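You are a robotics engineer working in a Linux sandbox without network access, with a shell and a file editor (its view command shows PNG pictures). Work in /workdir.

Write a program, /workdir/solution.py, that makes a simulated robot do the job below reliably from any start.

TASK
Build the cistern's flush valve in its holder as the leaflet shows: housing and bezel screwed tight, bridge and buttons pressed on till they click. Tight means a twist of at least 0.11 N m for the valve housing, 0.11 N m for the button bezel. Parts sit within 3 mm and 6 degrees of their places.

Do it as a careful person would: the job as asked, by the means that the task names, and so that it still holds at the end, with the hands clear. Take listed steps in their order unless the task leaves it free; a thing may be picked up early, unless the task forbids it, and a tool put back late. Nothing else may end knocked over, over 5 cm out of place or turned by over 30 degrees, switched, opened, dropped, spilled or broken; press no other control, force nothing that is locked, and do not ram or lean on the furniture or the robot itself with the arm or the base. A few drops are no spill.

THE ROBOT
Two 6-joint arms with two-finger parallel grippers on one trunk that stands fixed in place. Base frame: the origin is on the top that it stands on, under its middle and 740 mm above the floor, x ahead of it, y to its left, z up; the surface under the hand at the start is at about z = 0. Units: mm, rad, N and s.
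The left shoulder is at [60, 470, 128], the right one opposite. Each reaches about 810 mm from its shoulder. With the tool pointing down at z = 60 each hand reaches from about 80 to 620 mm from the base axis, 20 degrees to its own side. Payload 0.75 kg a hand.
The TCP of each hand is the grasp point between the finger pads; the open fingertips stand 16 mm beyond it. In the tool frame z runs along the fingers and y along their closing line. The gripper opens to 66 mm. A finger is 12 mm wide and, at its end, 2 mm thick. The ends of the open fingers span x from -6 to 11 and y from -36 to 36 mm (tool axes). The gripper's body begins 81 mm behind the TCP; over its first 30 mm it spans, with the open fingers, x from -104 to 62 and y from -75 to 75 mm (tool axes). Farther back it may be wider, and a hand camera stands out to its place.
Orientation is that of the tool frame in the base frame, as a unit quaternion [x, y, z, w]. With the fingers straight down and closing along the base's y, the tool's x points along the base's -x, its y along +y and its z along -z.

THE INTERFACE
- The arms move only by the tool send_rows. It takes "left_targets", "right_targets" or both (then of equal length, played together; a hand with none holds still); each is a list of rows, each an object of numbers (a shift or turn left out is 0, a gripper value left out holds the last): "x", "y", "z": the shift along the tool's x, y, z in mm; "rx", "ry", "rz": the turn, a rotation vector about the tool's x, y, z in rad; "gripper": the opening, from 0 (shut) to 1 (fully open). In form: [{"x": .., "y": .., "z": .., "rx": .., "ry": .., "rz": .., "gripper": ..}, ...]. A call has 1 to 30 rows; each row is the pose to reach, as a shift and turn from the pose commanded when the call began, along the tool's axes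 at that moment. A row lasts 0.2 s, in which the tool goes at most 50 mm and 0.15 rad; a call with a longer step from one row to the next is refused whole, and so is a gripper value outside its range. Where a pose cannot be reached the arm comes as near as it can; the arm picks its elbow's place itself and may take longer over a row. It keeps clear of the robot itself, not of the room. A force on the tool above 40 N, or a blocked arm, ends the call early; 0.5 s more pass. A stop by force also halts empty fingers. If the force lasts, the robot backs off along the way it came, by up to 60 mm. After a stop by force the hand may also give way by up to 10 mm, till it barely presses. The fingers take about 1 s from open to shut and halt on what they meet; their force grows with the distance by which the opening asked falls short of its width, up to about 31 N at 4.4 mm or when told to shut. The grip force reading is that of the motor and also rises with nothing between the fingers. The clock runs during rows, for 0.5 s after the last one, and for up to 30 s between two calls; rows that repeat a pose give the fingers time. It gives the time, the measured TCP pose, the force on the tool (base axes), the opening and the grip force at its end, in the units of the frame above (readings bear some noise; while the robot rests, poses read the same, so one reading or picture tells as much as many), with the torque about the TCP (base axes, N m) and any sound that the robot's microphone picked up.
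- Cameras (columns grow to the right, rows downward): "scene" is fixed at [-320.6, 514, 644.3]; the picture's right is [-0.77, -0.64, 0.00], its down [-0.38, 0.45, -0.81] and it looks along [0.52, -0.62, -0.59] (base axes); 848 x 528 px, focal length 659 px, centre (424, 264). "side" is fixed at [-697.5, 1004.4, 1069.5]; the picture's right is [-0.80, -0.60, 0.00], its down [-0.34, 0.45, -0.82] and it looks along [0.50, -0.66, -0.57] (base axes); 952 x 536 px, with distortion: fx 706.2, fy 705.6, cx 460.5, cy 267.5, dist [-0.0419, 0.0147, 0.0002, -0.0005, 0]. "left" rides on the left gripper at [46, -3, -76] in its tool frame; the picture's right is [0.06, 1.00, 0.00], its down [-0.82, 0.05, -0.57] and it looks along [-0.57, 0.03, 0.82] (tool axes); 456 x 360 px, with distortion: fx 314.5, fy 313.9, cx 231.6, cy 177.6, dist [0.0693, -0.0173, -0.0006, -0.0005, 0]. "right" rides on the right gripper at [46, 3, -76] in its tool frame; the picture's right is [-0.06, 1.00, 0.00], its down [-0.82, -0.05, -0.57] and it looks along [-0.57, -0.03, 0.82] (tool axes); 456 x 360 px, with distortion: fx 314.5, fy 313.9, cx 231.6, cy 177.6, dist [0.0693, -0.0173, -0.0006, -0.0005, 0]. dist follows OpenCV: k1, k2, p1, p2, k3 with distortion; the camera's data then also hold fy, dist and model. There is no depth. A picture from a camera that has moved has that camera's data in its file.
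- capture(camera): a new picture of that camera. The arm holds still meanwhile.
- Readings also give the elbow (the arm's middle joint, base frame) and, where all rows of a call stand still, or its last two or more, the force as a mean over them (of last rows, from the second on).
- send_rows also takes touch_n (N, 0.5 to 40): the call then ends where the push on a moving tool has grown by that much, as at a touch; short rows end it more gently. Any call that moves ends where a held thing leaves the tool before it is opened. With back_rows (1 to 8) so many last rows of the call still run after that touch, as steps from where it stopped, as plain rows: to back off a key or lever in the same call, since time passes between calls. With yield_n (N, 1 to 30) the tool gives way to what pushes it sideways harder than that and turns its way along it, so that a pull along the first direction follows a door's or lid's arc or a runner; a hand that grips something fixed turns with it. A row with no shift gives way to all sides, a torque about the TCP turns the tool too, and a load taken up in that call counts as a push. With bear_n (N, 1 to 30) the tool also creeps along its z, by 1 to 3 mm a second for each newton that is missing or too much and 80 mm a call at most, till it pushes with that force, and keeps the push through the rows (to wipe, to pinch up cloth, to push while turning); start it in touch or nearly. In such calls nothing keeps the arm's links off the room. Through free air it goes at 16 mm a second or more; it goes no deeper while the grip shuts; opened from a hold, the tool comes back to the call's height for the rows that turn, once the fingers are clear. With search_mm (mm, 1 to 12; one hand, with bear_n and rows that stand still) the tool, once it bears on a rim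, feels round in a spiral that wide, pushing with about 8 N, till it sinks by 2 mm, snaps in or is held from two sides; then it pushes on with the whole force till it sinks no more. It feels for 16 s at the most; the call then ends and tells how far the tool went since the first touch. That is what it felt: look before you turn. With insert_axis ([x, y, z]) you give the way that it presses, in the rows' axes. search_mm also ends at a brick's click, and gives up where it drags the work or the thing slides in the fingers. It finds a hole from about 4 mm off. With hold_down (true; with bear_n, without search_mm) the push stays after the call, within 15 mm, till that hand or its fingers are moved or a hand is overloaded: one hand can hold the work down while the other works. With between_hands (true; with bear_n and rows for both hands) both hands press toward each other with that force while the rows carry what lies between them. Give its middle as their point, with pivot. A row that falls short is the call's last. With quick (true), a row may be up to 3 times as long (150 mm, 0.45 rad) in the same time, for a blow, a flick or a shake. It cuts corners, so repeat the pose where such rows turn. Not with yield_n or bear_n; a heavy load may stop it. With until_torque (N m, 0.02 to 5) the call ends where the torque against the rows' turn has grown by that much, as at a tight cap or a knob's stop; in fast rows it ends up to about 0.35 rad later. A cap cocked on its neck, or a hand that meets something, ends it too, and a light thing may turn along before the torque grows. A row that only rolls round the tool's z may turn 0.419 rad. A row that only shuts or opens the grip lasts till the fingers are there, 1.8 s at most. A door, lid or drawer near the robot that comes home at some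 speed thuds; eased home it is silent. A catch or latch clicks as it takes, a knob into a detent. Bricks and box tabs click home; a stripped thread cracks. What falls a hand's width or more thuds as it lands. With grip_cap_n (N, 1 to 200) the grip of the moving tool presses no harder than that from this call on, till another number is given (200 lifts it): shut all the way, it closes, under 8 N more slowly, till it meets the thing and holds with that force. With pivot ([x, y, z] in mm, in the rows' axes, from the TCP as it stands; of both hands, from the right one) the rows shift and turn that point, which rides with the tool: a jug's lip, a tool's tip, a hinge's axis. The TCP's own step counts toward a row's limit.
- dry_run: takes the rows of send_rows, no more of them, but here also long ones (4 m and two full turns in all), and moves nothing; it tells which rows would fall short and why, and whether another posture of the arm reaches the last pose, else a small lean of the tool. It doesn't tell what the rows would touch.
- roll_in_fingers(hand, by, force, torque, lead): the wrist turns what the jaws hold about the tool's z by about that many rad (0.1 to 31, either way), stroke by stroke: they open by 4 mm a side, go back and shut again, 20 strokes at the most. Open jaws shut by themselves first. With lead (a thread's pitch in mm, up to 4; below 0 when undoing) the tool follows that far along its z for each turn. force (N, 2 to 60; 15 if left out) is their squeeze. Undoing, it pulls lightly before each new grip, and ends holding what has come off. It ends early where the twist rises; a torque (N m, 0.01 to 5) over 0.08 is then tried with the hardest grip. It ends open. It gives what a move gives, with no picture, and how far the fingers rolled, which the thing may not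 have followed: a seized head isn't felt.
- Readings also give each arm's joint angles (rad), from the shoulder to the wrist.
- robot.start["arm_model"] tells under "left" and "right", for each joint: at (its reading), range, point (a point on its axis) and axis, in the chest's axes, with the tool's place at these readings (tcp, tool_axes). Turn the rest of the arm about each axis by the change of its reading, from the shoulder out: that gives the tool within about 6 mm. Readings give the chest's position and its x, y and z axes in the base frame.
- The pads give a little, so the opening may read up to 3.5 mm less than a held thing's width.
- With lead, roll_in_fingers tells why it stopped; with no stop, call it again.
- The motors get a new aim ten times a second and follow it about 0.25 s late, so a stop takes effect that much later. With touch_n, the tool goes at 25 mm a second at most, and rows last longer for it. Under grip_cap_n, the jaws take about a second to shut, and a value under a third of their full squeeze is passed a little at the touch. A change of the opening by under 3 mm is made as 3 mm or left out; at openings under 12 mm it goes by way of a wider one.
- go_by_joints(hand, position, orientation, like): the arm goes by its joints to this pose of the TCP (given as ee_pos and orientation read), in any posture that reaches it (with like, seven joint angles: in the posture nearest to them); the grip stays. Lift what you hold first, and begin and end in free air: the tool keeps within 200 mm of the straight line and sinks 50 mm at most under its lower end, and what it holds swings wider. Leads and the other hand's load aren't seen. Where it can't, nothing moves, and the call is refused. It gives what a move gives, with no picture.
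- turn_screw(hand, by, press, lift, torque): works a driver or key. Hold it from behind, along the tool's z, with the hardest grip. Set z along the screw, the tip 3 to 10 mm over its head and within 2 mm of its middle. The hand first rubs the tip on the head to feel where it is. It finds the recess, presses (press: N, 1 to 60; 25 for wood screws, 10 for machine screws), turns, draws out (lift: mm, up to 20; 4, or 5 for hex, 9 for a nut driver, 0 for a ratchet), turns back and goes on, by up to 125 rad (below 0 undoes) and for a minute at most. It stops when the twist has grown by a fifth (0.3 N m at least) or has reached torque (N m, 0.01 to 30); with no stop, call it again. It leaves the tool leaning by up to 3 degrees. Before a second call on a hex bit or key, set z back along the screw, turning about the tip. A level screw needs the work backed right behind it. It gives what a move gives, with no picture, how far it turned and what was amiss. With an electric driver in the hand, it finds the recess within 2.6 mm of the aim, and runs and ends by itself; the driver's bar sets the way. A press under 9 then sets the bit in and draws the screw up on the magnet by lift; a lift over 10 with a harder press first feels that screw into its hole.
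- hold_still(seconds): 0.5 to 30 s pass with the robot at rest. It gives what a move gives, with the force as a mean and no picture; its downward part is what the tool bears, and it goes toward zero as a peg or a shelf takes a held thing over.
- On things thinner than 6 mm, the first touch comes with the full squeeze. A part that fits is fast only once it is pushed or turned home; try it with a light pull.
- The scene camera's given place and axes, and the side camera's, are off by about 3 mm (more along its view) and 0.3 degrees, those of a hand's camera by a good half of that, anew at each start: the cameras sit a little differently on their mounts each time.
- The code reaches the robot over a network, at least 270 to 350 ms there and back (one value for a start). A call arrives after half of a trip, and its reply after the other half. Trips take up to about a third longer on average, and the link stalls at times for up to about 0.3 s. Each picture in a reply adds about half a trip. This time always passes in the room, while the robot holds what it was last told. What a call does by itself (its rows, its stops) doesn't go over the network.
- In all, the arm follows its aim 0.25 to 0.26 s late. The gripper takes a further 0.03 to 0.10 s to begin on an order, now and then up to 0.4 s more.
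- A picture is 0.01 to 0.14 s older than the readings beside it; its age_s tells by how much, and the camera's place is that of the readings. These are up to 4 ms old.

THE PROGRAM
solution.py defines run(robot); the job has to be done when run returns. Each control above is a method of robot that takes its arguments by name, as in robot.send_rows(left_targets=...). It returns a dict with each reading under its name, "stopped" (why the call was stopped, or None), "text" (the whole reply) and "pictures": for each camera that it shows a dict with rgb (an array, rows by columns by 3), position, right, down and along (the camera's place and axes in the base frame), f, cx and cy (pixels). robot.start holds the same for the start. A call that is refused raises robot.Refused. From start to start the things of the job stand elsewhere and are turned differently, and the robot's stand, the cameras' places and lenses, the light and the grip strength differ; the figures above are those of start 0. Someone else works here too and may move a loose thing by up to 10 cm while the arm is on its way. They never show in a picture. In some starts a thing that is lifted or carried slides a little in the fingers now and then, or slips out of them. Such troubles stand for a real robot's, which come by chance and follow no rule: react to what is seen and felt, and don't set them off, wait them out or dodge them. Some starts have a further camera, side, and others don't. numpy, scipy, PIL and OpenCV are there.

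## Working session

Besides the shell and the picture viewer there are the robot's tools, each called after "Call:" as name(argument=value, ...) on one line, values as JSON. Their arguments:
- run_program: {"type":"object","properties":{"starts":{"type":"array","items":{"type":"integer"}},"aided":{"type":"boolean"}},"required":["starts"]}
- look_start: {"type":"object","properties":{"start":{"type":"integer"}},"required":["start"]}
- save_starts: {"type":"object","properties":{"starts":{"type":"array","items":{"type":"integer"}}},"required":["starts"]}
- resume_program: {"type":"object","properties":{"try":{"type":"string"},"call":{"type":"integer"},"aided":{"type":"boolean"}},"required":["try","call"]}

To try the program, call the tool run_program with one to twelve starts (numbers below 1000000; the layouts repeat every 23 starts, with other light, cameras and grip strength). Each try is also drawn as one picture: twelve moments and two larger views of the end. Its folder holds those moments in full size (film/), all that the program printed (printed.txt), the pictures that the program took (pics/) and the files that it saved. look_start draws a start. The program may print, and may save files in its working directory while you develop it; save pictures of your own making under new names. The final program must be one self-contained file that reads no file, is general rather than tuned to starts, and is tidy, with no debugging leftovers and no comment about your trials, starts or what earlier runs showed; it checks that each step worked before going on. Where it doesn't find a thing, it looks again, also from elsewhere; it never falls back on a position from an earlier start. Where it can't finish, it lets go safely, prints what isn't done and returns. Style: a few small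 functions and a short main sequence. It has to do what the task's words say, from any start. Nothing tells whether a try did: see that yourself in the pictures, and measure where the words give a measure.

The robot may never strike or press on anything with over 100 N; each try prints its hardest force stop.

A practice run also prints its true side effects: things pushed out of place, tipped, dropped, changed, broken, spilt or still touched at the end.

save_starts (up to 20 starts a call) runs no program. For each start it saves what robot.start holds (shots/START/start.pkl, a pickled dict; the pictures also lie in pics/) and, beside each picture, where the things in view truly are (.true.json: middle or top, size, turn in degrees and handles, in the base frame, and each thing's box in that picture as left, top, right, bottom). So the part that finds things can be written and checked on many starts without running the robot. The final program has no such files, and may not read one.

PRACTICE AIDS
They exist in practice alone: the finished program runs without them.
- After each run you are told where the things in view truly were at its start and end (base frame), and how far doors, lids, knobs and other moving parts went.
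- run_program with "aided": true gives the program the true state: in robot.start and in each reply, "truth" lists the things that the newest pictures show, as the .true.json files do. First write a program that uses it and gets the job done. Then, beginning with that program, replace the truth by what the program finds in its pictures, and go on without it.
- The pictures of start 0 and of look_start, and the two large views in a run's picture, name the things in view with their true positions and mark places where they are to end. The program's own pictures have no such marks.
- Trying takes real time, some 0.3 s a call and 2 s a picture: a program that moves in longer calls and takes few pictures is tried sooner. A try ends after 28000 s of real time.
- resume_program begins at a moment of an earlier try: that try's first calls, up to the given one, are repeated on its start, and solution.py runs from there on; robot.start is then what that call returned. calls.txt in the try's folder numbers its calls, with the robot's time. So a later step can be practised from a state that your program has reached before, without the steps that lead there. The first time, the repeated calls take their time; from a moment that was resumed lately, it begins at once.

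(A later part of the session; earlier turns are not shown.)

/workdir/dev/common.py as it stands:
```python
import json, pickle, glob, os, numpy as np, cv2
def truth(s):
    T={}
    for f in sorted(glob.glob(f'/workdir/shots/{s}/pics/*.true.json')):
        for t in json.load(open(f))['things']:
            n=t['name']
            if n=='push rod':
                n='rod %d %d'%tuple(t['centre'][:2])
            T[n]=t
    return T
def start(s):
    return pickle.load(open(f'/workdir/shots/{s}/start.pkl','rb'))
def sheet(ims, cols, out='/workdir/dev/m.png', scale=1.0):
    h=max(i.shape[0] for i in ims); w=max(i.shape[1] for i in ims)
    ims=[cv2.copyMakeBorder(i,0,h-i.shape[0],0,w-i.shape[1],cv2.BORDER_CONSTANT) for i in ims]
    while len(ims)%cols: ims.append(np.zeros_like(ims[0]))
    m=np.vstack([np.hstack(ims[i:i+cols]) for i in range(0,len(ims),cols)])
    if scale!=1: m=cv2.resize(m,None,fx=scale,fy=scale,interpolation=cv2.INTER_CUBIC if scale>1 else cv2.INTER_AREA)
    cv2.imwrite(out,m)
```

View /workdir/dev/m2.png

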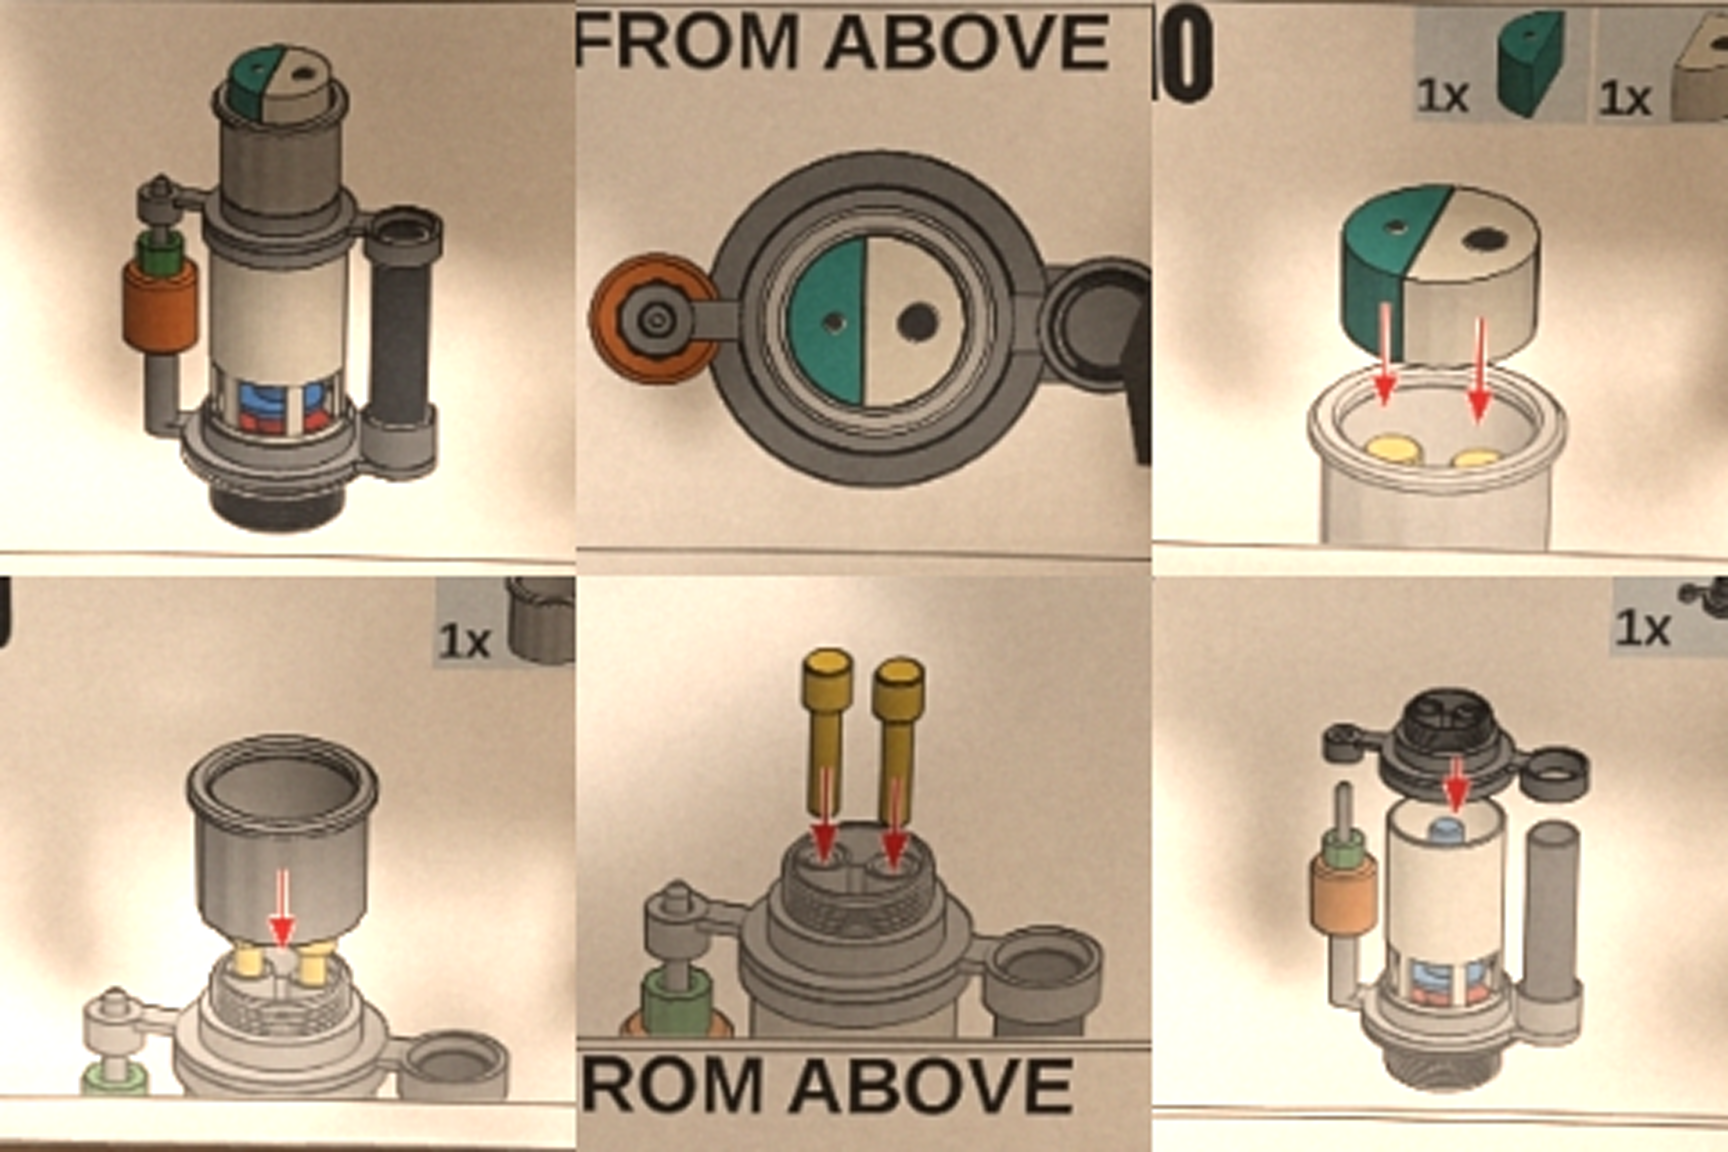

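```bash
cd /workdir/dev; python3 -c "
from common import *
def ray(c,u,v): return c['along']+c['right']*(u-c['cx'])/c['f']+c['down']*(v-c['cy'])/c['f']
def proj(c,P):
    d=np.array(P)-c['position']; return (int(c['cx']+c['f']*d@c['right']/(d@c['along'])),int(c['cy']+c['f']*d@c['down']/(d@c['along'])))
c=start(0)['pictures']['side']
Ps=[]
for u,v in ((482,350),(486,315),(562,135),(570,60),(540,70)):
    r=ray(c,u,v); P=c['position']-r*c['position'][1]/r[1]; print(P.round()); Ps.append(P)
ims=[]
for s,k in ((0,'side'),(7,'scene'),(3,'side'),(4,'side')):
    c=start(s)['pictures'][k]; im=c['rgb'][...,::-1].copy()
    for P in Ps: cv2.circle(im,proj(c,P),3,(0,0,255),-1)
    ims.append(im)
sheet(ims,2)
for s in range(40):
    S=start(s); print(s,S['pictures']['side']['position'],S['pictures']['side']['f'],S['pictures']['left']['f'],S['pictures']['left']['cx'],S['pictures']['left']['dist'], S['left_joint angles'])
"
```

```text
[-2. -0. -2.]
[-10.   0. 104.]
[-158.    0.  569.]
[-161.    0.  699.]
[-106.    0.  671.]
0 [-697.5 1004.4 1069.5] 706.2 314.5 231.6 [ 0.0693 -0.0173 -0.0006 -0.0005  0.    ] [1.089, 0.627, 0.0, 0.463, 0.0, 2.07, 1.082]
1 [-218.1  654.4  605.9] 604.6 314.5 231.6 [ 0.0693 -0.0173 -0.0006 -0.0005  0.    ] [1.098, 0.604, 0.0, 0.634, 0.0, 1.923, 1.093]
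2 [-219.3  571.1  824.3] 637.5 314.5 231.6 [ 0.0693 -0.0173 -0.0006 -0.0005  0.    ] [0.955, 0.588, 0.0, 0.661, 0.0, 1.911, 0.949]
3 [ 664.9 -691.2  418.3] 689.9 314.5 231.6 [ 0.0693 -0.0173 -0.0006 -0.0005  0.    ] [0.855, -0.049, 0.0, 1.429, 0.0, 1.777, 0.852]
4 [-172.5  814.2  662.5] 671.5 314.5 231.6 [ 0.0693 -0.0173 -0.0006 -0.0005  0.    ] [0.003, -0.061, 0.0, 1.517, -0.003, 1.7, -0.002]
5 [397.1 738.2 619. ] 647.6 314.5 231.6 [ 0.0693 -0.0173 -0.0006 -0.0005  0.    ] [1.105, 0.672, 0.0, 0.508, 0.0, 1.979, 1.1]
6 [-172.  -481.7  818.6] 556.6 314.5 231.6 [ 0.0693 -0.0173 -0.0006 -0.0005  0.    ] [0.866, 0.042, 0.0, 1.407, 0.0, 1.71, 0.862]
7 [-437.  -522.3 1181.6] 706.2 314.5 231.6 [ 0.0693 -0.0173 -0.0006 -0.0005  0.    ] [1.098, 0.604, 0.0, 0.63, 0.0, 1.923, 1.093]
8 [-270.1  542.8  827. ] 685.6 314.5 231.6 [ 0.0693 -0.0173 -0.0006 -0.0005  0.    ] [0.864, 0.019, 0.0, 1.405, 0.002, 1.735, 0.859]
9 [-145.2  440.1  916.1] 554.2 314.5 231.6 [ 0.0693 -0.0173 -0.0006 -0.0005  0.    ] [0.967, 0.684, 0.0, 0.485, 0.0, 1.99, 0.962]
10 [ 632.3 -684.6 1171.4] 706.2 314.5 231.6 [ 0.0693 -0.0173 -0.0006 -0.0005  0.    ] [0.003, -0.333, 0.0, 1.588, -0.003, 1.899, -0.003]
11 [-211.1 -534.2  802.3] 585.6 314.5 231.6 [ 0.0693 -0.0173 -0.0006 -0.0005  0.    ] [1.079, 0.494, 0.0, 0.717, 0.0, 1.946, 1.073]
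12 [-146.5 -552.8  842.8] 560.7 314.5 231.6 [ 0.0693 -0.0173 -0.0006 -0.0005  0.    ] [0.894, 0.22, 0.0, 1.243, 0.002, 1.696, 0.888]
13 [-272.  -392.3  904. ] 656.6 314.5 231.6 [ 0.0693 -0.0173 -0.0006 -0.0005  0.    ] [0.942, 0.497, 0.0, 0.813, 0.0, 1.848, 0.935]
14 [-1370.3  1002.4  1234.5] 706.2 314.5 231.6 [ 0.0693 -0.0173 -0.0006 -0.0005  0.    ] [1.11, 0.763, 0.0, 0.337, 0.002, 2.059, 1.107]
15 [-282.2  503.5  671.6] 596.8 314.5 231.6 [ 0.0693 -0.0173 -0.0006 -0.0005  0.    ] [1.056, 0.302, 0.0, 0.991, 0.002, 1.866, 1.051]
16 [-185.7 -449.8  894.9] 594.9 314.5 231.6 [ 0.0693 -0.0173 -0.0006 -0.0005  0.    ] [1.072, 0.433, 0.0, 0.812, 0.0, 1.915, 1.065]
17 [-327.2 -614.1  733.1] 648.3 314.5 231.6 [ 0.0693 -0.0173 -0.0006 -0.0005  0.    ] [0.967, 0.667, 0.0, 0.52, -0.002, 1.974, 0.96]
18 [ 20.7 997.  850.7] 706.2 314.5 231.6 [ 0.0693 -0.0173 -0.0006 -0.0005  0.    ] [0.965, 0.675, 0.0, 0.503, 0.003, 1.981, 0.96]
19 [-167.4  832.8 1028.7] 706.2 314.5 231.6 [ 0.0693 -0.0173 -0.0006 -0.0005  0.    ] [0.962, 0.637, 0.0, 0.572, 0.002, 1.95, 0.956]
20 [300.7 712.4 860.9] 577.2 314.5 231.6 [ 0.0693 -0.0173 -0.0006 -0.0005  0.    ] [0.003, -0.066, 0.0, 1.733, -0.003, 1.491, 0.002]
21 [-296.   489.5  795.5] 567.6 314.5 231.6 [ 0.0693 -0.0173 -0.0006 -0.0005  0.    ] [0.88, 0.129, 0.0, 1.365, 0.0, 1.665, 0.874]
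22 [ -85.8 -554.4  820.5] 578.0 314.5 231.6 [ 0.0693 -0.0173 -0.0006 -0.0005  0.    ] [0.953, 0.567, 0.0, 0.695, 0.0, 1.895, 0.946]
23 [-769.6  933.2 1079.3] 706.2 314.5 231.6 [ 0.0693 -0.0173 -0.0006 -0.0005  0.    ] [1.096, 0.574, 0.0, 0.682, 0.0, 1.902, 1.089]
24 [-128.   522.8  804.8] 536.3 314.5 231.6 [ 0.0693 -0.0173 -0.0006 -0.0005  0.    ] [0.967, 0.691, 0.0, 0.475, 0.0, 1.995, 0.962]
25 [-164.  -466.3  875.9] 600.7 314.5 231.6 [ 0.0693 -0.0173 -0.0006 -0.0005  0.    ] [0.946, 0.524, 0.0, 0.77, 0.0, 1.866, 0.941]
26 [ 471.7 -118.4 1013.8] 602.4 314.5 231.6 [ 0.0693 -0.0173 -0.0006 -0.0005  0.    ] [0.857, 0.017, 0.0, 1.248, 0.002, 1.89, 0.853]
27 [-292.3 -395.   854. ] 623.2 314.5 231.6 [ 0.0693 -0.0173 -0.0006 -0.0005  0.    ] [1.11, 0.766, 0.0, 0.33, 0.0, 2.063, 1.105]
28 [-189.9  427.2  894.2] 531.3 314.5 231.6 [ 0.0693 -0.0173 -0.0006 -0.0005  0.    ] [1.1, 0.794, 0.0, 0.188, 0.0, 2.18, 1.094]
29 [ 695.8 -590.5 1115. ] 706.2 314.5 231.6 [ 0.0693 -0.0173 -0.0006 -0.0005  0.    ] [0.572, 0.012, 0.0, 1.513, -0.003, 1.634, 0.567]
30 [-316.8 1156.5 1265.6] 706.2 314.5 231.6 [ 0.0693 -0.0173 -0.0006 -0.0005  0.    ] [1.087, 0.627, 0.0, 0.436, -0.002, 2.082, 1.08]
31 [-237.1 -556.7  767.5] 617.3 314.5 231.6 [ 0.0693 -0.0173 -0.0006 -0.0005  0.    ] [0.874, 0.098, 0.0, 1.407, 0.003, 1.655, 0.871]
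32 [-592.2 1622.8 1395.9] 706.2 314.5 231.6 [ 0.0693 -0.0173 -0.0006 -0.0005  0.    ] [1.093, 0.665, 0.0, 0.407, 0.0, 2.086, 1.087]
33 [  945.  -1744.   1259.7] 706.2 314.5 231.6 [ 0.0693 -0.0173 -0.0006 -0.0005  0.    ] [0.003, -0.066, 0.0, 1.735, -0.003, 1.491, -0.003]
34 [-135.6 -455.6  894.4] 570.9 314.5 231.6 [ 0.0693 -0.0173 -0.0006 -0.0005  0.    ] [1.058, 0.309, 0.0, 0.969, 0.0, 1.88, 1.051]
35 [ 522.7 -509.4  734.3] 617.8 314.5 231.6 [ 0.0693 -0.0173 -0.0006 -0.0005  0.    ] [1.059, 0.349, 0.0, 0.894, 0.002, 1.915, 1.054]
36 [-261.   658.7  619.4] 608.4 314.5 231.6 [ 0.0693 -0.0173 -0.0006 -0.0005  0.    ] [0.923, 0.375, 0.0, 1.009, 0.0, 1.773, 0.916]
37 [-506.7 1198.6 1263.8] 706.2 314.5 231.6 [ 0.0693 -0.0173 -0.0006 -0.0005  0.    ] [-0.002, -0.066, 0.0, 1.733, 0.002, 1.491, -0.003]
38 [-154.6 -459.3  870.2] 519.3 314.5 231.6 [ 0.0693 -0.0173 -0.0006 -0.0005  0.    ] [1.066, 0.417, 0.0, 0.796, 0.002, 1.946, 1.061]
39 [-103.7  556.2  767.4] 541.7 314.5 231.6 [ 0.0693 -0.0173 -0.0006 -0.0005  0.    ] [0.96, 0.621, 0.0, 0.6, 0.0, 1.939, 0.955]
```

View /workdir/dev/m.png

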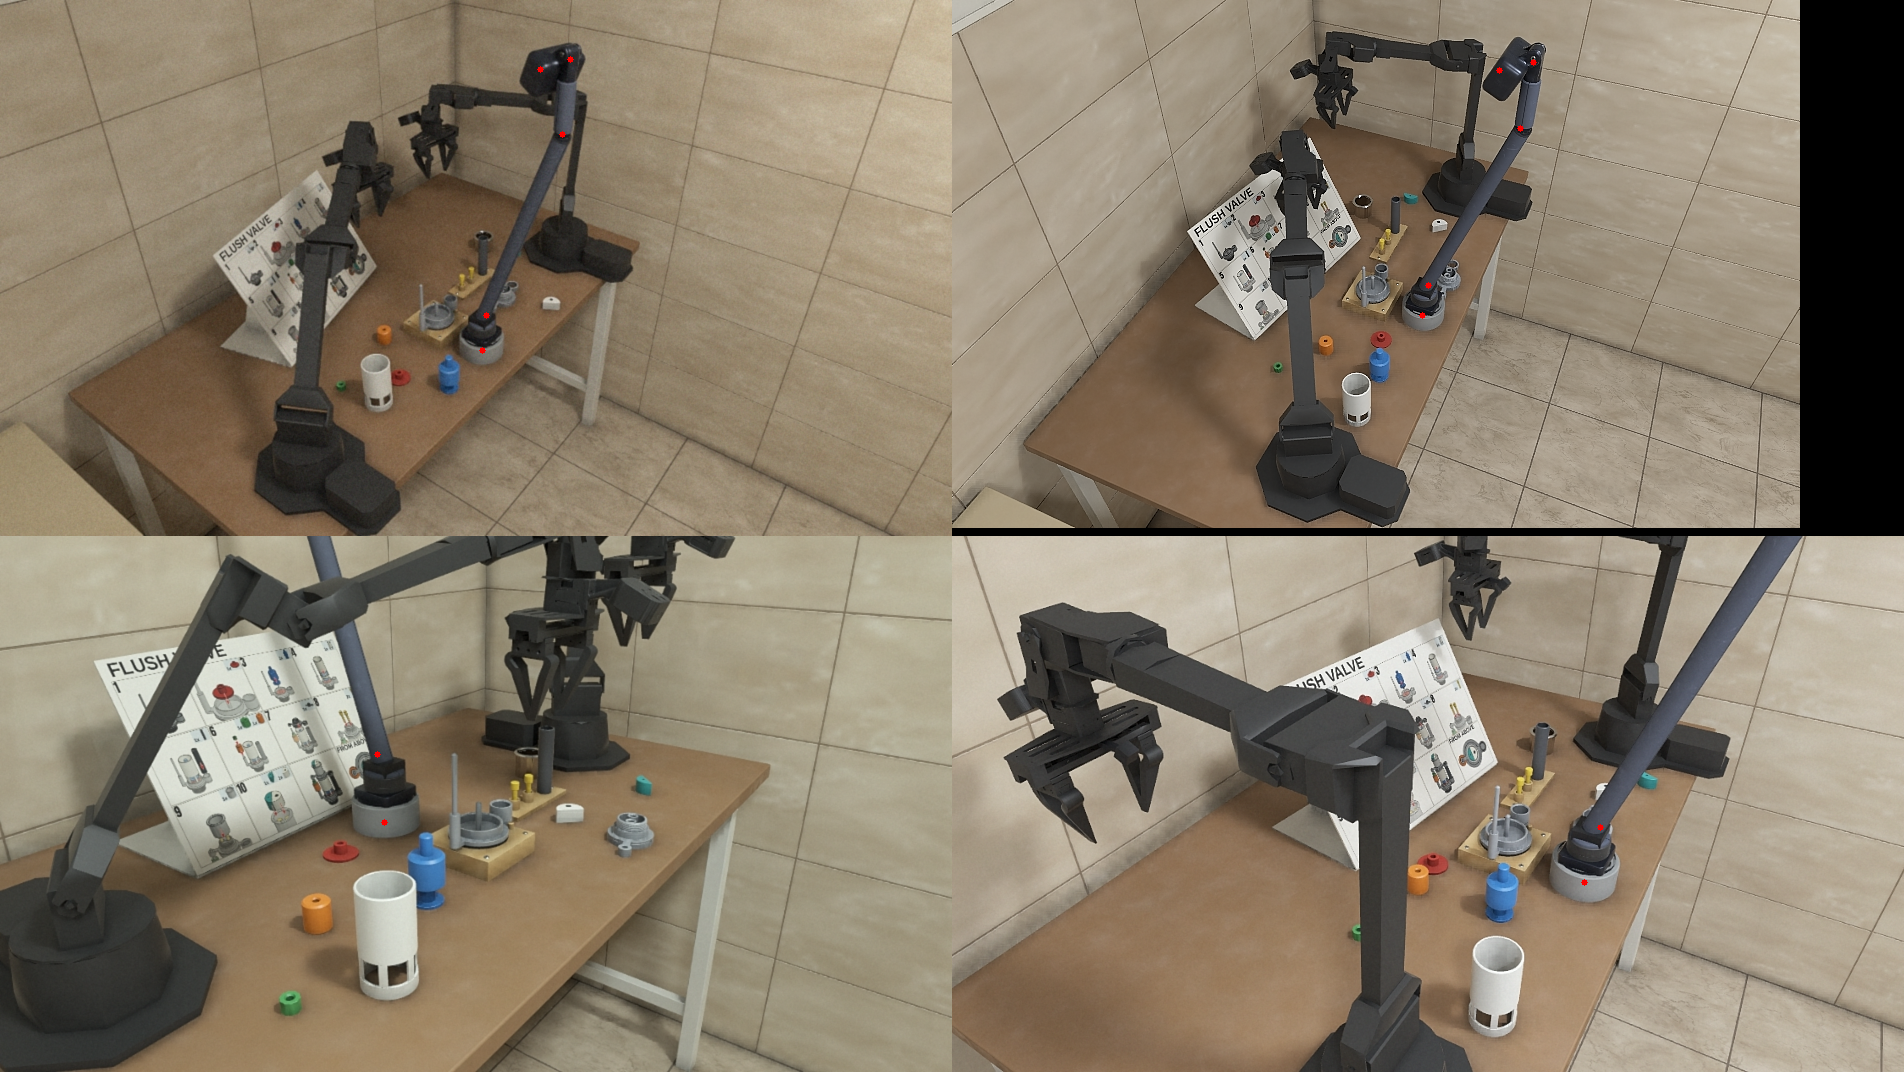

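```bash
cd /workdir/dev; cat > kin.py <<'EOF'
import numpy as np
from scipy.spatial.transform import Rotation as Rot
def rot(v): return Rot.from_rotvec(v).as_matrix()
def rx(a): return rot([a,0,0])
def ry(a): return rot([0,a,0])
def rz(a): return rot([0,0,a])
def frame(p=(0,0,0),R=np.eye(3)):
    T=np.eye(4); T[:3,:3]=R; T[:3,3]=p; return T
def inv(T): return frame(-T[:3,:3].T@T[:3,3],T[:3,:3].T)
def app(T,P): return np.asarray(P)@T[:3,:3].T+T[:3,3]
def rotvec(R): return Rot.from_matrix(R[:3,:3]).as_rotvec()
def tw(T): return np.r_[T[:3,3],rotvec(T)]
def untw(v): return frame(v[:3],rot(v[3:6]))
def toolR(yaw,tilt=0): return rz(yaw)@ry(-tilt)@np.diag([-1.,1,-1])
SH={'left':np.array([60,470,128.]),'right':np.array([60,-470,128.])}
SG={'left':np.array([-1,1,1,-1,1,-1.]),'right':np.ones(6)}
L1,A1,L2,L3=305.85,0.19595,300.,199.7
LO=np.array([-3.054,-1.815,0.035,-3.054,-1.83,-3.054]); HI=np.array([3.054,1.22,3.106,3.054,2.199,3.054])
def joints(r,h): return np.delete(r[h+'_joint angles'],2)*SG[h]
def chain(h,q):
    T=frame(SH[h],rz(q[0])); out=[T]
    T=T@frame(R=ry(q[1])); out.append(T)
    T=T@frame([L1*np.sin(A1),0,L1*np.cos(A1)],ry(q[2])); out.append(T)
    T=T@frame([0,0,200],rz(q[3])); out.append(T)
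    T=T@frame([0,0,L2-200],ry(q[4])); out.append(T)
    T=T@frame([0,0,L3],rz(q[5])); out.append(T)
    return out
def fk(h,q): return chain(h,q)[-1]
def ik(h,T):
    w=T[:3,3]-L3*T[:3,2]-SH[h]; q0=np.arctan2(w[1],w[0]); d=np.linalg.norm(w)
    c=(d*d-L1*L1-L2*L2)/(2*L1*L2)
    if abs(c)>1: return None
    e=np.arccos(c); a=np.arctan2(np.hypot(w[0],w[1]),w[2])-np.arctan2(L2*np.sin(e),L1+L2*c)
    M=(rz(q0)@ry(a+e)).T@T[:3,:3]
    return np.array([q0,a-A1,e+A1,np.arctan2(M[1,2],M[0,2]),np.arccos(np.clip(M[2,2],-1,1)),np.arctan2(M[2,1],-M[2,0])])
def read(r,h): return frame(r[h+'_ee_pos'],Rot.from_quat(r[h+'_orientation']).as_matrix())
EOF
python3 -c "
from common import *
from kin import *
np.set_printoptions(precision=4,suppress=True,linewidth=150)
for h in ('left','right'):
  E=[];C=[];Q=[]
  for s in range(40):
    S=start(s); T=read(S,h); q=np.delete(S['arm_model'][h]['at'],2)*SG[h]
    E.append(tw(inv(T)@fk(h,q))); Q.append(ik(h,T)-q)
    c=S['pictures'][h]; C.append(inv(T)@frame(c['position'],np.c_[c['right'],c['down'],c['along']]))
  print(np.mean(E,0),np.std(E,0),np.abs(Q).max(0)); print(np.mean(C,0),np.std(C,0))
for s in range(23,40):
    a,b=truth(s),truth(s-23)
    print(s,max(np.abs(np.array(a[k]['centre'])-b[k]['centre']).max() for k in a if k in b),end='; ')
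"
```

```text
[ 0.0768 -0.046  -0.0271 -0.0001  0.001   0.0005] [0.1202 0.1345 0.1051 0.0007 0.0006 0.0007] [0.0013 0.0433 0.0866 0.0027 0.0456 0.0025]
[[  0.0603  -0.8168  -0.5738  47.3876]
 [  0.9982   0.0492   0.0348  -3.008 ]
 [ -0.0002  -0.5748   0.8183 -75.9274]
 [  0.       0.       0.       1.    ]] [[0.001  0.0006 0.0009 0.2201]
 [0.0001 0.0011 0.0009 0.1821]
 [0.001  0.0009 0.0006 0.139 ]
 [0.     0.     0.     0.    ]]
[ 0.0824 -0.0437 -0.0132  0.0003  0.001  -0.0001] [0.1289 0.1393 0.1182 0.0009 0.0007 0.0006] [0.0016 0.0244 0.0491 0.0021 0.0251 0.002 ]
[[ -0.0602  -0.8168  -0.5738  45.5182]
 [  0.9982  -0.0491  -0.0348   2.8449]
 [  0.0002  -0.5748   0.8183 -75.6569]
 [  0.       0.       0.       1.    ]] [[0.0009 0.0006 0.0008 0.1889]
 [0.0001 0.0012 0.001  0.1924]
 [0.0012 0.0008 0.0006 0.1427]
 [0.     0.     0.     0.    ]]
23 0.0; 24 0.0; 25 1.0; 26 0.0; 27 2.0; 28 0.0; 29 0.0; 30 1.0; 31 0.0; 32 0.0; 33 0.0; 34 0.0; 35 1.0; 36 1.0; 37 1.0; 38 0.0; 39 1.0; 
```

```bash
cd /workdir/dev; cat > xlib.py <<'EOF'
import pickle, time, numpy as np
from kin import *
np.set_printoptions(precision=2,suppress=True,linewidth=170)
def hand_points(w=66):
    P=[]
    for z in np.linspace(16,-81,9):
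        t=(16-z)/97
        for s in (-1,1):
            for y in (w/2,w/2+3+min(39,52*t)):
                for x in (-6-16*t,11+14*t): P.append((x,s*y,z))
    for z in (-81,-111,-140):
        for x in np.linspace(-35,35,4):
            for y in np.linspace(-75,75,9): P.append((x,y,z))
        for x in (-104,-85,-65,-50,48,62):
            for y in (-28,0,28): P.append((x,y,z))
    for z in (-170,-200,-225):
        for x in (-30,30):
            for y in (-30,30): P.append((x,y,z))
    return np.array(P)
HP=hand_points()
def seg(P,a,b):
    a,b=np.array(a,float),np.array(b,float); t=np.clip((P-a)@(b-a)/((b-a)@(b-a)),0,1)
    return np.linalg.norm(P-a-t[:,None]*(b-a),axis=1)
def clearance(h,T,things):
    P=app(T,HP); d=[P[:,2].min(), seg(P,(0,0,60),(-158,0,569)).min()-35]
    cyl=[(0,0,52,110),(60,470,95,170),(60,-470,95,170)]
    for t in things:
        c=np.array(t['centre']); s=t['size']
        if t['name']=='leaflet':
            L=(P-c*[1,1,0])@rz(np.radians(t['yaw']))
            d.append(np.max([np.abs(L[:,0])-212,(L[:,2]*0.57-(L[:,1]+97)*0.82),L[:,2]-268],0).min())
        elif t['name']=='valve outlet':
            e=rz(np.radians(t['yaw']))[:,0]; o=c-5.6*e
            cyl+=[(o[0],o[1],70,62),(o[0],o[1],6,85),(*(o-52*e)[:2],7,160)]
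        else: cyl.append((c[0],c[1],max(s[:2])/2,t['foot_top_z'][1]))
    for x,y,r,z in cyl: d.append(np.maximum(np.hypot(P[:,0]-x,P[:,1]-y)-r,P[:,2]-z).min())
    return min(d)
CAM={'left':frame([46,-3,-76],np.array([[0.0603,-0.8168,-0.5738],[0.9982,0.0492,0.0348],[0,-0.5748,0.8183]])),
     'right':frame([46,3,-76],np.array([[-0.0603,-0.8168,-0.5738],[0.9982,-0.0492,-0.0348],[0,-0.5748,0.8183]]))}
class X:
    def __init__(s,robot):
        s.robot=robot; s.r=robot.start; s.things=robot.start.get('truth',[]); s.log=[]
        s.cmd={h:read(s.r,h) for h in SH}
    def ok(s,h,T,m=10):
        q=ik(h,T)
        return q is not None and (q>LO+0.05).all() and (q<HI-0.05).all() and q[2]>0.4 and q[2]<2.6 and q[4]>0.3 and abs(q[3])<1.9 and clearance(h,T,s.things)>m
    def rows(s,h,Ts,grip=None,**kw):
        for i in range(0,len(Ts),30):
            rows=[dict(zip(('x','y','z','rx','ry','rz'),map(float,tw(inv(s.cmd[h])@T)))) for T in Ts[i:i+30]]
            if grip is not None:
                for r in rows: r['gripper']=grip
            s.r=s.robot.send_rows(**{h+'_targets':rows},**kw); s.cmd[h]=Ts[i:i+30][-1]
        e=tw(inv(s.cmd[h])@read(s.r,h))
        if np.abs(e[:3]).max()>12 or s.r['stopped']:
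            print('OFF',e,s.r['stopped'],[l for l in s.r['text'].split('\n') if 'short' in l]); s.cmd[h]=read(s.r,h)
        return s.r
    def jpath(s,h,A,B):
        qa,qb=ik(h,A),ik(h,B)
        if qa is None: qa=joints(s.r,h)
        n=1
        while True:
            Ts=[A]+[fk(h,qa+(qb-qa)*(i+1)/n) for i in range(n)]
            d=np.array([tw(inv(a)@b) for a,b in zip(Ts,Ts[1:])])
            if np.linalg.norm(d[:,:3],axis=1).max()<35 and np.linalg.norm(d[:,3:],axis=1).max()<0.14: return Ts[1:]
            n+=1
    def go(s,h,B,grip=None):
        A=s.cmd[h]; rng=np.random.default_rng(0)
        for k in range(60):
            via=[]
            if k:
                for T in (A,B):
                    v=T.copy(); v[2,3]+=rng.uniform(0,180); v[:2,3]+=(SH[h][:2]-T[:2,3])*rng.uniform(-0.1,0.3)+rng.normal(0,k,2); via.append(v)
                if not all(s.ok(h,v) for v in via): continue
            W=[A]+via+[B]; Ts=sum([s.jpath(h,a,b) for a,b in zip(W,W[1:])],[])
            if all(clearance(h,T,s.things)>10 for T in Ts):
                s.rows(h,Ts,grip); return True
        print('no path'); return False
    def shot(s,h,tag=''):
        r=s.robot.capture(camera=h)
        s.log.append(dict(h=h,tag=tag,pic=r['pictures'][h],r={k:v for k,v in s.r.items() if k not in('pictures','truth')},cmd=dict(s.cmd),truth=r.get('truth')))
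    def save(s): pickle.dump(dict(things=s.things,log=s.log),open('data.pkl','wb'))
    def view(s,h,P,yaw,tilt,dist,row=110,col=230,lean=0):
        R=toolR(yaw,tilt)@rx(lean); v=np.array([(col-231.6)/314,(row-177.6)/314,1]); v*=dist/np.linalg.norm(v)
        return frame(np.array(P)-R@app(CAM[h],v),R)
    def park(s,h):
        sg=np.sign(SH[h][1]); return s.go(h,frame([300,sg*450,260],toolR(-sg*0.3,0)))
EOF
cd ..; cat > solution.py <<'EOF'
import sys; sys.path.insert(0,'/workdir/dev')
from xlib import *
def run(robot):
    x=X(robot); rng=np.random.default_rng(1)
    for h in SH:
        T=x.cmd[h].copy(); T[:3,3]+=[-40,np.sign(SH[h][1])*40,10]
        x.rows(h,x.jpath(h,x.cmd[h],T)); x.park(h)
    for h in SH:
        V=[]
        for t in x.things:
            c=np.array(t['centre']); n=5
            if t['name']=='leaflet': continue
            if t['name']=='valve outlet': n=36; c[2]=60
            elif c[1]*SH[h][1]<0: continue
            if t['name']=='valve bridge': n=10
            hd=np.arctan2(*(c-SH[h])[1::-1]); U=[]
            for k in range(3000):
                big=max(t['size'])>100
                T=x.view(h,c,hd+rng.uniform(-2.2,2.2),rng.uniform(-0.4,1.1),rng.uniform(150,240) if big else rng.uniform(115,170),row=rng.uniform(90,200))
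                if x.ok(h,T,14): U.append((t['name'],T))
                if len(U)==n: break
            V+=sorted(U,key=lambda u:ik(h,u[1])[5])
        for n,T in V:
            if x.go(h,T):
                x.shot(h,n); print(h,n,joints(x.r,h),np.degrees(joints(x.r,h)-ik(h,T)),x.r[h+'_ft_force'])
        x.park(h)
    x.save()
EOF
```

```text
(no output)
```

Call:
run_program(starts=[0,3], aided=true)

```text
start 0: the program ran to its end; ended at 440 s after 288 calls; force stops 0; side effects: none; picture: runs/004_start0/film.png
truly, at the start (base frame, mm): rubber seal middle [89.0, 183.0, 9.0], turned -86.0 degrees; valve piston middle [-16.0, 140.0, 44.0], turned -103.0 degrees; overflow tube middle [170.0, -242.0, 63.0], turned -90.0 degrees; float middle [198.0, 109.0, 18.0], turned -89.0 degrees; stop collar middle [167.0, 282.0, 7.0], turned -62.0 degrees; push rod middle [170.0, -152.0, 30.0], turned -90.0 degrees; push rod middle [170.0, -192.0, 30.0], turned -90.0 degrees; valve housing middle [76.0, 263.0, 55.0], turned -92.0 degrees; valve bridge middle [71.0, -193.0, 17.0], turned -82.0 degrees; button bezel middle [244.0, -350.0, 22.0], turned -86.0 degrees; large flush button middle [-43.0, -236.0, 11.0], turned -56.0 degrees; small flush button middle [162.0, -386.0, 11.0], turned -129.0 degrees; leaflet middle [452.0, 127.0, 133.0], turned -74.0 degrees; valve outlet middle [130.0, -6.0, 81.0], turned -90.0 degrees
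truly, at the end (base frame, mm): rubber seal middle [89.0, 183.0, 9.0], turned -86.0 degrees; valve piston middle [-16.0, 140.0, 44.0], turned -103.0 degrees; overflow tube middle [170.0, -242.0, 63.0], turned -90.0 degrees; float middle [198.0, 109.0, 18.0], turned -89.0 degrees; stop collar middle [167.0, 282.0, 7.0], turned -62.0 degrees; push rod middle [170.0, -152.0, 30.0], turned -90.0 degrees; push rod middle [170.0, -192.0, 30.0], turned -90.0 degrees; valve housing middle [76.0, 263.0, 55.0], turned -92.0 degrees; valve bridge middle [71.0, -193.0, 17.0], turned -82.0 degrees; button bezel middle [244.0, -350.0, 22.0], turned -86.0 degrees; large flush button middle [-43.0, -236.0, 11.0], turned -56.0 degrees; small flush button middle [162.0, -386.0, 11.0], turned -129.0 degrees; leaflet middle [452.0, 127.0, 133.0], turned -74.0 degrees
-0.06  2.27  0.79  0.59 -1.38] [ 0.28 -0.34 -0.49 -0.02 -0.62 -0.4 ] [4.0, 8.8, -2.9]
right valve outlet [ 1.42  0.35  1.25 -0.18  1.54 -1.35] [ 0.2  -1.34  0.01 -0.69 -0.17  0.71] [-1.8, -11.8, -4.3]
right valve outlet [ 1.37  0.35  1.27 -0.03  1.51 -1.32] [ 0.28  0.08 -0.77 -1.24 -0.04  0.38] [3.6, 14.5, 2.7]
right valve outlet [ 1.25  0.28  1.51  0.09  1.31 -1.26] [ 0.04  0.04 -0.8  -0.67  0.15  0.18] [5.2, 13.6, -0.1]
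right valve outlet [ 1.41  0.36  1.41 -0.14  1.39 -1.15] [ 0.25 -1.77  0.66 -0.48 -0.81  0.65] [-1.9, -11.7, -1.9]
right valve outlet [ 1.19 -0.17  2.29  0.79  0.49 -1.16] [ 0.31 -0.55 -0.57 -0.25 -0.35 -0.09] [3.8, 8.9, -1.3]
right valve outlet [ 1.44  0.38  1.19 -0.1   1.6  -0.97] [ 0.03 -1.47  0.09 -0.49 -0.32  0.68] [-1.5, -12.4, -4.8]
right valve outlet [ 1.29  0.02  1.83  0.16  1.04 -0.62] [ 0.38 -0.25 -0.76 -0.93  0.19  0.5 ] [3.1, 10.3, 0.7]
right valve outlet [ 1.32  0.02  1.68  0.05  1.32 -0.53] [ 0.03 -1.78  0.62 -0.39 -0.89  0.3 ] [-2.4, -8.8, -4.5]
right valve outlet [ 1.48  0.55  1.04 -0.19  1.85 -0.52] [ 0.09 -1.43  0.19 -0.36 -0.44  0.67] [-0.7, -14.7, -3.9]
right valve outlet [ 1.4   0.27  1.39 -0.09  1.58 -0.48] [ 0.27  0.29 -0.95 -1.29 -0.01  0.51] [1.7, 13.3, 2.1]
right valve outlet [ 1.4   0.2   1.7   0.02  1.08 -0.24] [ 0.36 -0.03 -0.75 -1.19  0.12  0.47] [1.7, 12.9, -0.4]
right valve outlet [ 1.44  0.1   1.62 -0.02  1.35  0.04] [ 0.19 -0.27  0.31 -0.86 -0.51  0.5 ] [1.1, 2.3, -5.6]
right valve outlet [ 1.46  0.23  1.41 -0.02  1.48  0.35] [ 0.2  -1.6   0.31 -1.16 -0.6   0.43] [-1.1, -10.9, -4.2]
right valve outlet [ 1.53 -0.02  1.99 -0.17  0.84  0.43] [ 0.24  0.39 -1.11 -1.49  0.32  1.5 ] [0.9, 9.4, -0.4]
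right valve outlet [ 1.53  0.07  1.74 -0.05  1.23  0.47] [ 0.47 -1.51  0.43 -1.36 -0.88  0.47] [-0.9, -8.9, -3.1]
right valve outlet [1.43 0.39 1.35 0.07 1.48 0.65] [ 0.18 -1.74  0.6  -1.02 -0.67  0.2 ] [-2.5, -11.5, -2.5]
right valve outlet [1.44 0.37 1.31 0.09 1.59 0.66] [ 0.08 -0.25  0.61 -1.18 -1.08  0.48] [1.0, 2.8, -6.1]
right valve outlet [ 1.59  0.    2.02 -0.27  0.8   0.67] [-0.15  0.23 -0.99 -1.3   0.4   1.12] [1.0, 9.5, -0.7]
right valve outlet [ 1.58  0.01  1.74 -0.19  1.16  0.68] [ 0.44 -1.64  0.72 -1.79 -0.73  0.87] [-0.1, -9.1, -2.9]
OFF [ -1.14  -0.24 -12.57  -0.02  -0.03  -0.  ] None []
right valve outlet [1.45 0.37 1.36 0.04 1.41 1.1 ] [ 0.3  -1.67  0.03 -1.06 -0.29  0.47] [-2.4, -11.1, -1.6]
right valve outlet [1.36 0.41 1.08 0.18 1.66 1.56] [-0.41 -0.08 -0.22  0.43  0.49  0.36] [-0.2, -5.1, 0.2]

start 3: the program ran to its end; ended at 452 s after 289 calls; force stops 0; side effects: none; picture: runs/004_start3/film.png
truly, at the start (base frame, mm): rubber seal middle [20.0, -114.0, 9.0], turned 116.0 degrees; valve piston middle [196.0, -139.0, 44.0], turned 86.0 degrees; overflow tube middle [130.0, 242.0, 63.0], turned 90.0 degrees; float middle [135.0, -258.0, 18.0], turned 62.0 degrees; stop collar middle [221.0, -371.0, 7.0], turned 57.0 degrees; push rod middle [130.0, 152.0, 30.0], turned 90.0 degrees; push rod middle [130.0, 192.0, 30.0], turned 90.0 degrees; valve housing middle [266.0, -284.0, 55.0], turned 123.0 degrees; valve bridge middle [315.0, 175.0, 17.0], turned 106.0 degrees; button bezel middle [54.0, 318.0, 22.0], turned 121.0 degrees; large flush button middle [209.0, 181.0, 11.0], turned 134.0 degrees; small flush button middle [251.0, 361.0, 11.0], turned 46.0 degrees; valve outlet middle [170.0, 5.0, 81.0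], turned 90.0 degrees
truly, at the end (base frame, mm): rubber seal middle [20.0, -114.0, 9.0], turned 116.0 degrees; valve piston middle [196.0, -139.0, 44.0], turned 86.0 degrees; overflow tube middle [130.0, 242.0, 63.0], turned 90.0 degrees; float middle [135.0, -258.0, 18.0], turned 62.0 degrees; stop collar middle [221.0, -371.0, 7.0], turned 57.0 degrees; push rod middle [130.0, 152.0, 30.0], turned 90.0 degrees; push rod middle [130.0, 192.0, 30.0], turned 90.0 degrees; valve housing middle [266.0, -284.0, 55.0], turned 123.0 degrees; valve bridge middle [315.0, 175.0, 17.0], turned 106.0 degrees; button bezel middle [54.0, 318.0, 22.0], turned 121.0 degrees; large flush button middle [209.0, 181.0, 11.0], turned 134.0 degrees; small flush button middle [251.0, 361.0, 11.0], turned 46.0 degrees
6 -0.28 -1.98] [-0.1, -2.0, 1.7]
right valve outlet [ 1.41  0.56  0.96 -0.15  1.76 -0.84] [ 0.1  -0.95  1.27 -0.03 -0.6   0.15] [-3.1, -17.1, -5.3]
right valve outlet [ 1.11 -0.14  2.11  0.41  0.76 -0.81] [ 0.12  0.15 -0.13 -0.3   0.11 -0.17] [4.5, 8.4, 1.2]
right valve outlet [ 1.21  0.05  1.89  0.14  0.98 -0.58] [-0.15 -1.08  0.99  0.11 -0.62 -0.21] [-3.0, -8.8, -1.9]
right valve outlet [ 1.36  0.47  1.11 -0.11  1.8  -0.45] [-0.07 -0.76  0.93  0.12 -0.48 -0.05] [-3.3, -14.9, -5.0]
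right valve outlet [ 1.32  0.33  1.25 -0.02  1.59 -0.42] [ 0.17  1.17 -0.61 -0.58  0.48  0.03] [4.6, 16.1, 3.7]
right valve outlet [ 1.31  0.31  1.47 -0.03  1.44 -0.42] [ 0.19  1.23 -0.59 -0.17  0.01 -0.34] [3.5, 14.7, -0.3]
right valve outlet [ 1.36  0.54  1.17 -0.09  1.7  -0.31] [-0.1  -0.56  0.71  0.04 -0.38  0.01] [-3.0, -14.2, -3.6]
right valve outlet [ 1.33  0.35  1.34 -0.01  1.47 -0.29] [ 0.24  0.76 -0.02 -0.57 -0.12 -0.  ] [3.9, 14.3, 1.5]
right valve outlet [ 1.32  0.27  1.62  0.03  1.13 -0.24] [ 0.07  0.85 -0.51 -0.3   0.43 -0.28] [3.2, 14.6, -0.2]
right valve outlet [ 1.33  0.34  1.25 -0.    1.55 -0.23] [-0.24 -0.67  0.87  0.05 -0.59 -0.22] [-2.6, -13.0, -4.2]
right valve outlet [ 1.34  0.4   1.29 -0.02  1.56 -0.14] [-0.15 -0.63 -0.62  0.07  0.17  0.01] [1.1, 2.2, 4.5]
right valve outlet [ 1.35  0.72  0.72 -0.    2.04  0.01] [-0.03 -0.23  0.02 -0.38 -0.09 -0.27] [-4.4, -17.6, -4.7]
right valve outlet [ 1.35  0.44  1.19 -0.    1.57  0.04] [ 0.11  0.99 -0.51 -0.23  0.12  0.03] [4.0, 15.9, 2.0]
right valve outlet [ 1.35  0.38  1.39 -0.    1.3   0.05] [ 0.15  1.12 -0.67  0.06  0.54 -0.03] [4.2, 16.2, 0.5]
right valve outlet [1.34 0.71 0.74 0.03 1.94 0.15] [ 0.28 -0.44  0.57 -0.34 -0.31 -0.01] [-4.9, -18.7, -5.0]
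right valve outlet [1.36 0.44 1.05 0.03 1.73 0.41] [ 0.02  0.5   0.23  0.01 -0.3  -0.1 ] [4.2, 17.4, 4.2]
right valve outlet [ 1.52  0.12  1.67 -0.11  1.24  0.7 ] [ 0.1   0.74 -0.84 -0.26  0.51 -0.09] [0.2, 12.0, 0.7]
right valve outlet [ 1.56  0.05  1.82 -0.27  1.02  0.82] [ 0.06  0.66 -0.52 -0.2   0.67  0.08] [0.8, 12.3, 0.5]
right valve outlet [1.44 0.32 1.31 0.05 1.57 0.83] [ 0.23 -0.89  1.1  -0.63 -0.54 -0.04] [-2.5, -12.3, -3.1]
right valve outlet [1.21 0.74 0.8  0.28 1.86 0.86] [ 0.12  0.   -0.7  -0.37  0.49  0.11] [-7.2, -19.5, -4.4]
right valve outlet [ 1.52  0.47  1.1  -0.07  1.57  1.62] [ 0.18  0.02 -1.43 -0.33  1.01 -0.05] [0.5, 1.8, 4.7]
right valve outlet [ 1.53  0.61  0.91 -0.08  1.66  1.93] [-0.07 -0.23  0.29 -0.23 -0.07 -0.33] [0.5, -17.6, -5.3]
```

```bash
cd /workdir/dev; grep -c OFF ../runs/004*/printed.txt; grep -h -e short -e "no path" ../runs/004*/printed.txt | head; python3 -c "
from common import *
D=pickle.load(open('../runs/004_start0/data.pkl','rb'))
L=[l for l in D['log'] if l['tag']=='valve outlet']
sheet([l['pic']['rgb'][::-1,::-1,::-1] for l in L[::6]],4)
"
```

```text
../runs/004_start0/printed.txt:6
../runs/004_start3/printed.txt:4
```

View /workdir/dev/m.png

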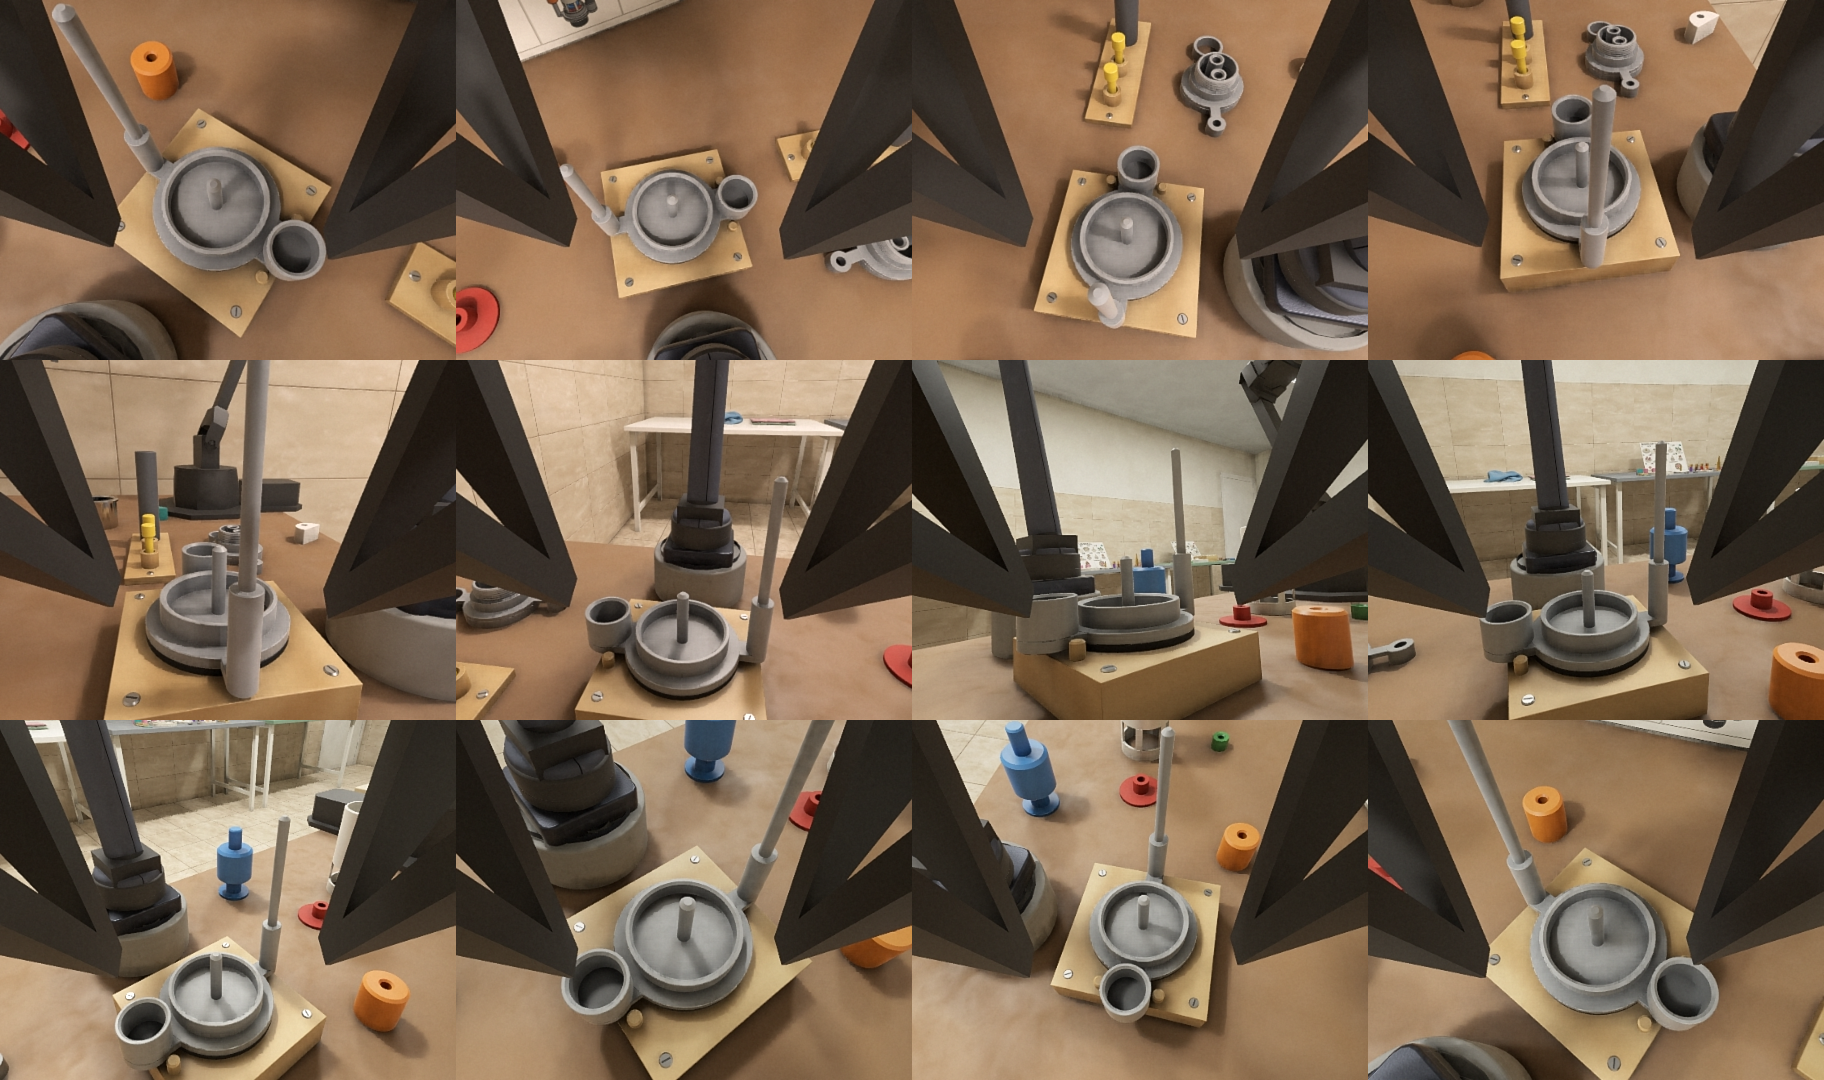

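```bash
cd /workdir/dev; python3 -c "
from common import *
D=pickle.load(open('../runs/004_start0/data.pkl','rb'))
ims=[]
for t in D['things']:
    if t['name'] in ('leaflet','valve outlet'): continue
    L=[l for l in D['log'] if l['tag']==t['name']]
    def el(l):
        d=np.array(t['centre'])-l['pic']['position']; return d[2]/np.linalg.norm(d)
    L.sort(key=el)
    for l in (L[0],L[-1]):
        c=l['pic']; d=np.array(t['centre'])-c['position']; z=d@c['along']
        u,v=c['cx']+c['f']*d@c['right']/z,c['cy']+c['f']*d@c['down']/z
        r=c['f']*(max(t['size'])*0.6+14)/z; k=150/r
        im=cv2.warpAffine(c['rgb'],np.array([[-k,0,150+k*u],[0,-k,150+k*v]]),(300,300),flags=cv2.INTER_CUBIC)
        ims.append(im[...,::-1])
sheet(ims,6)
"
```

```text
(no output)
```

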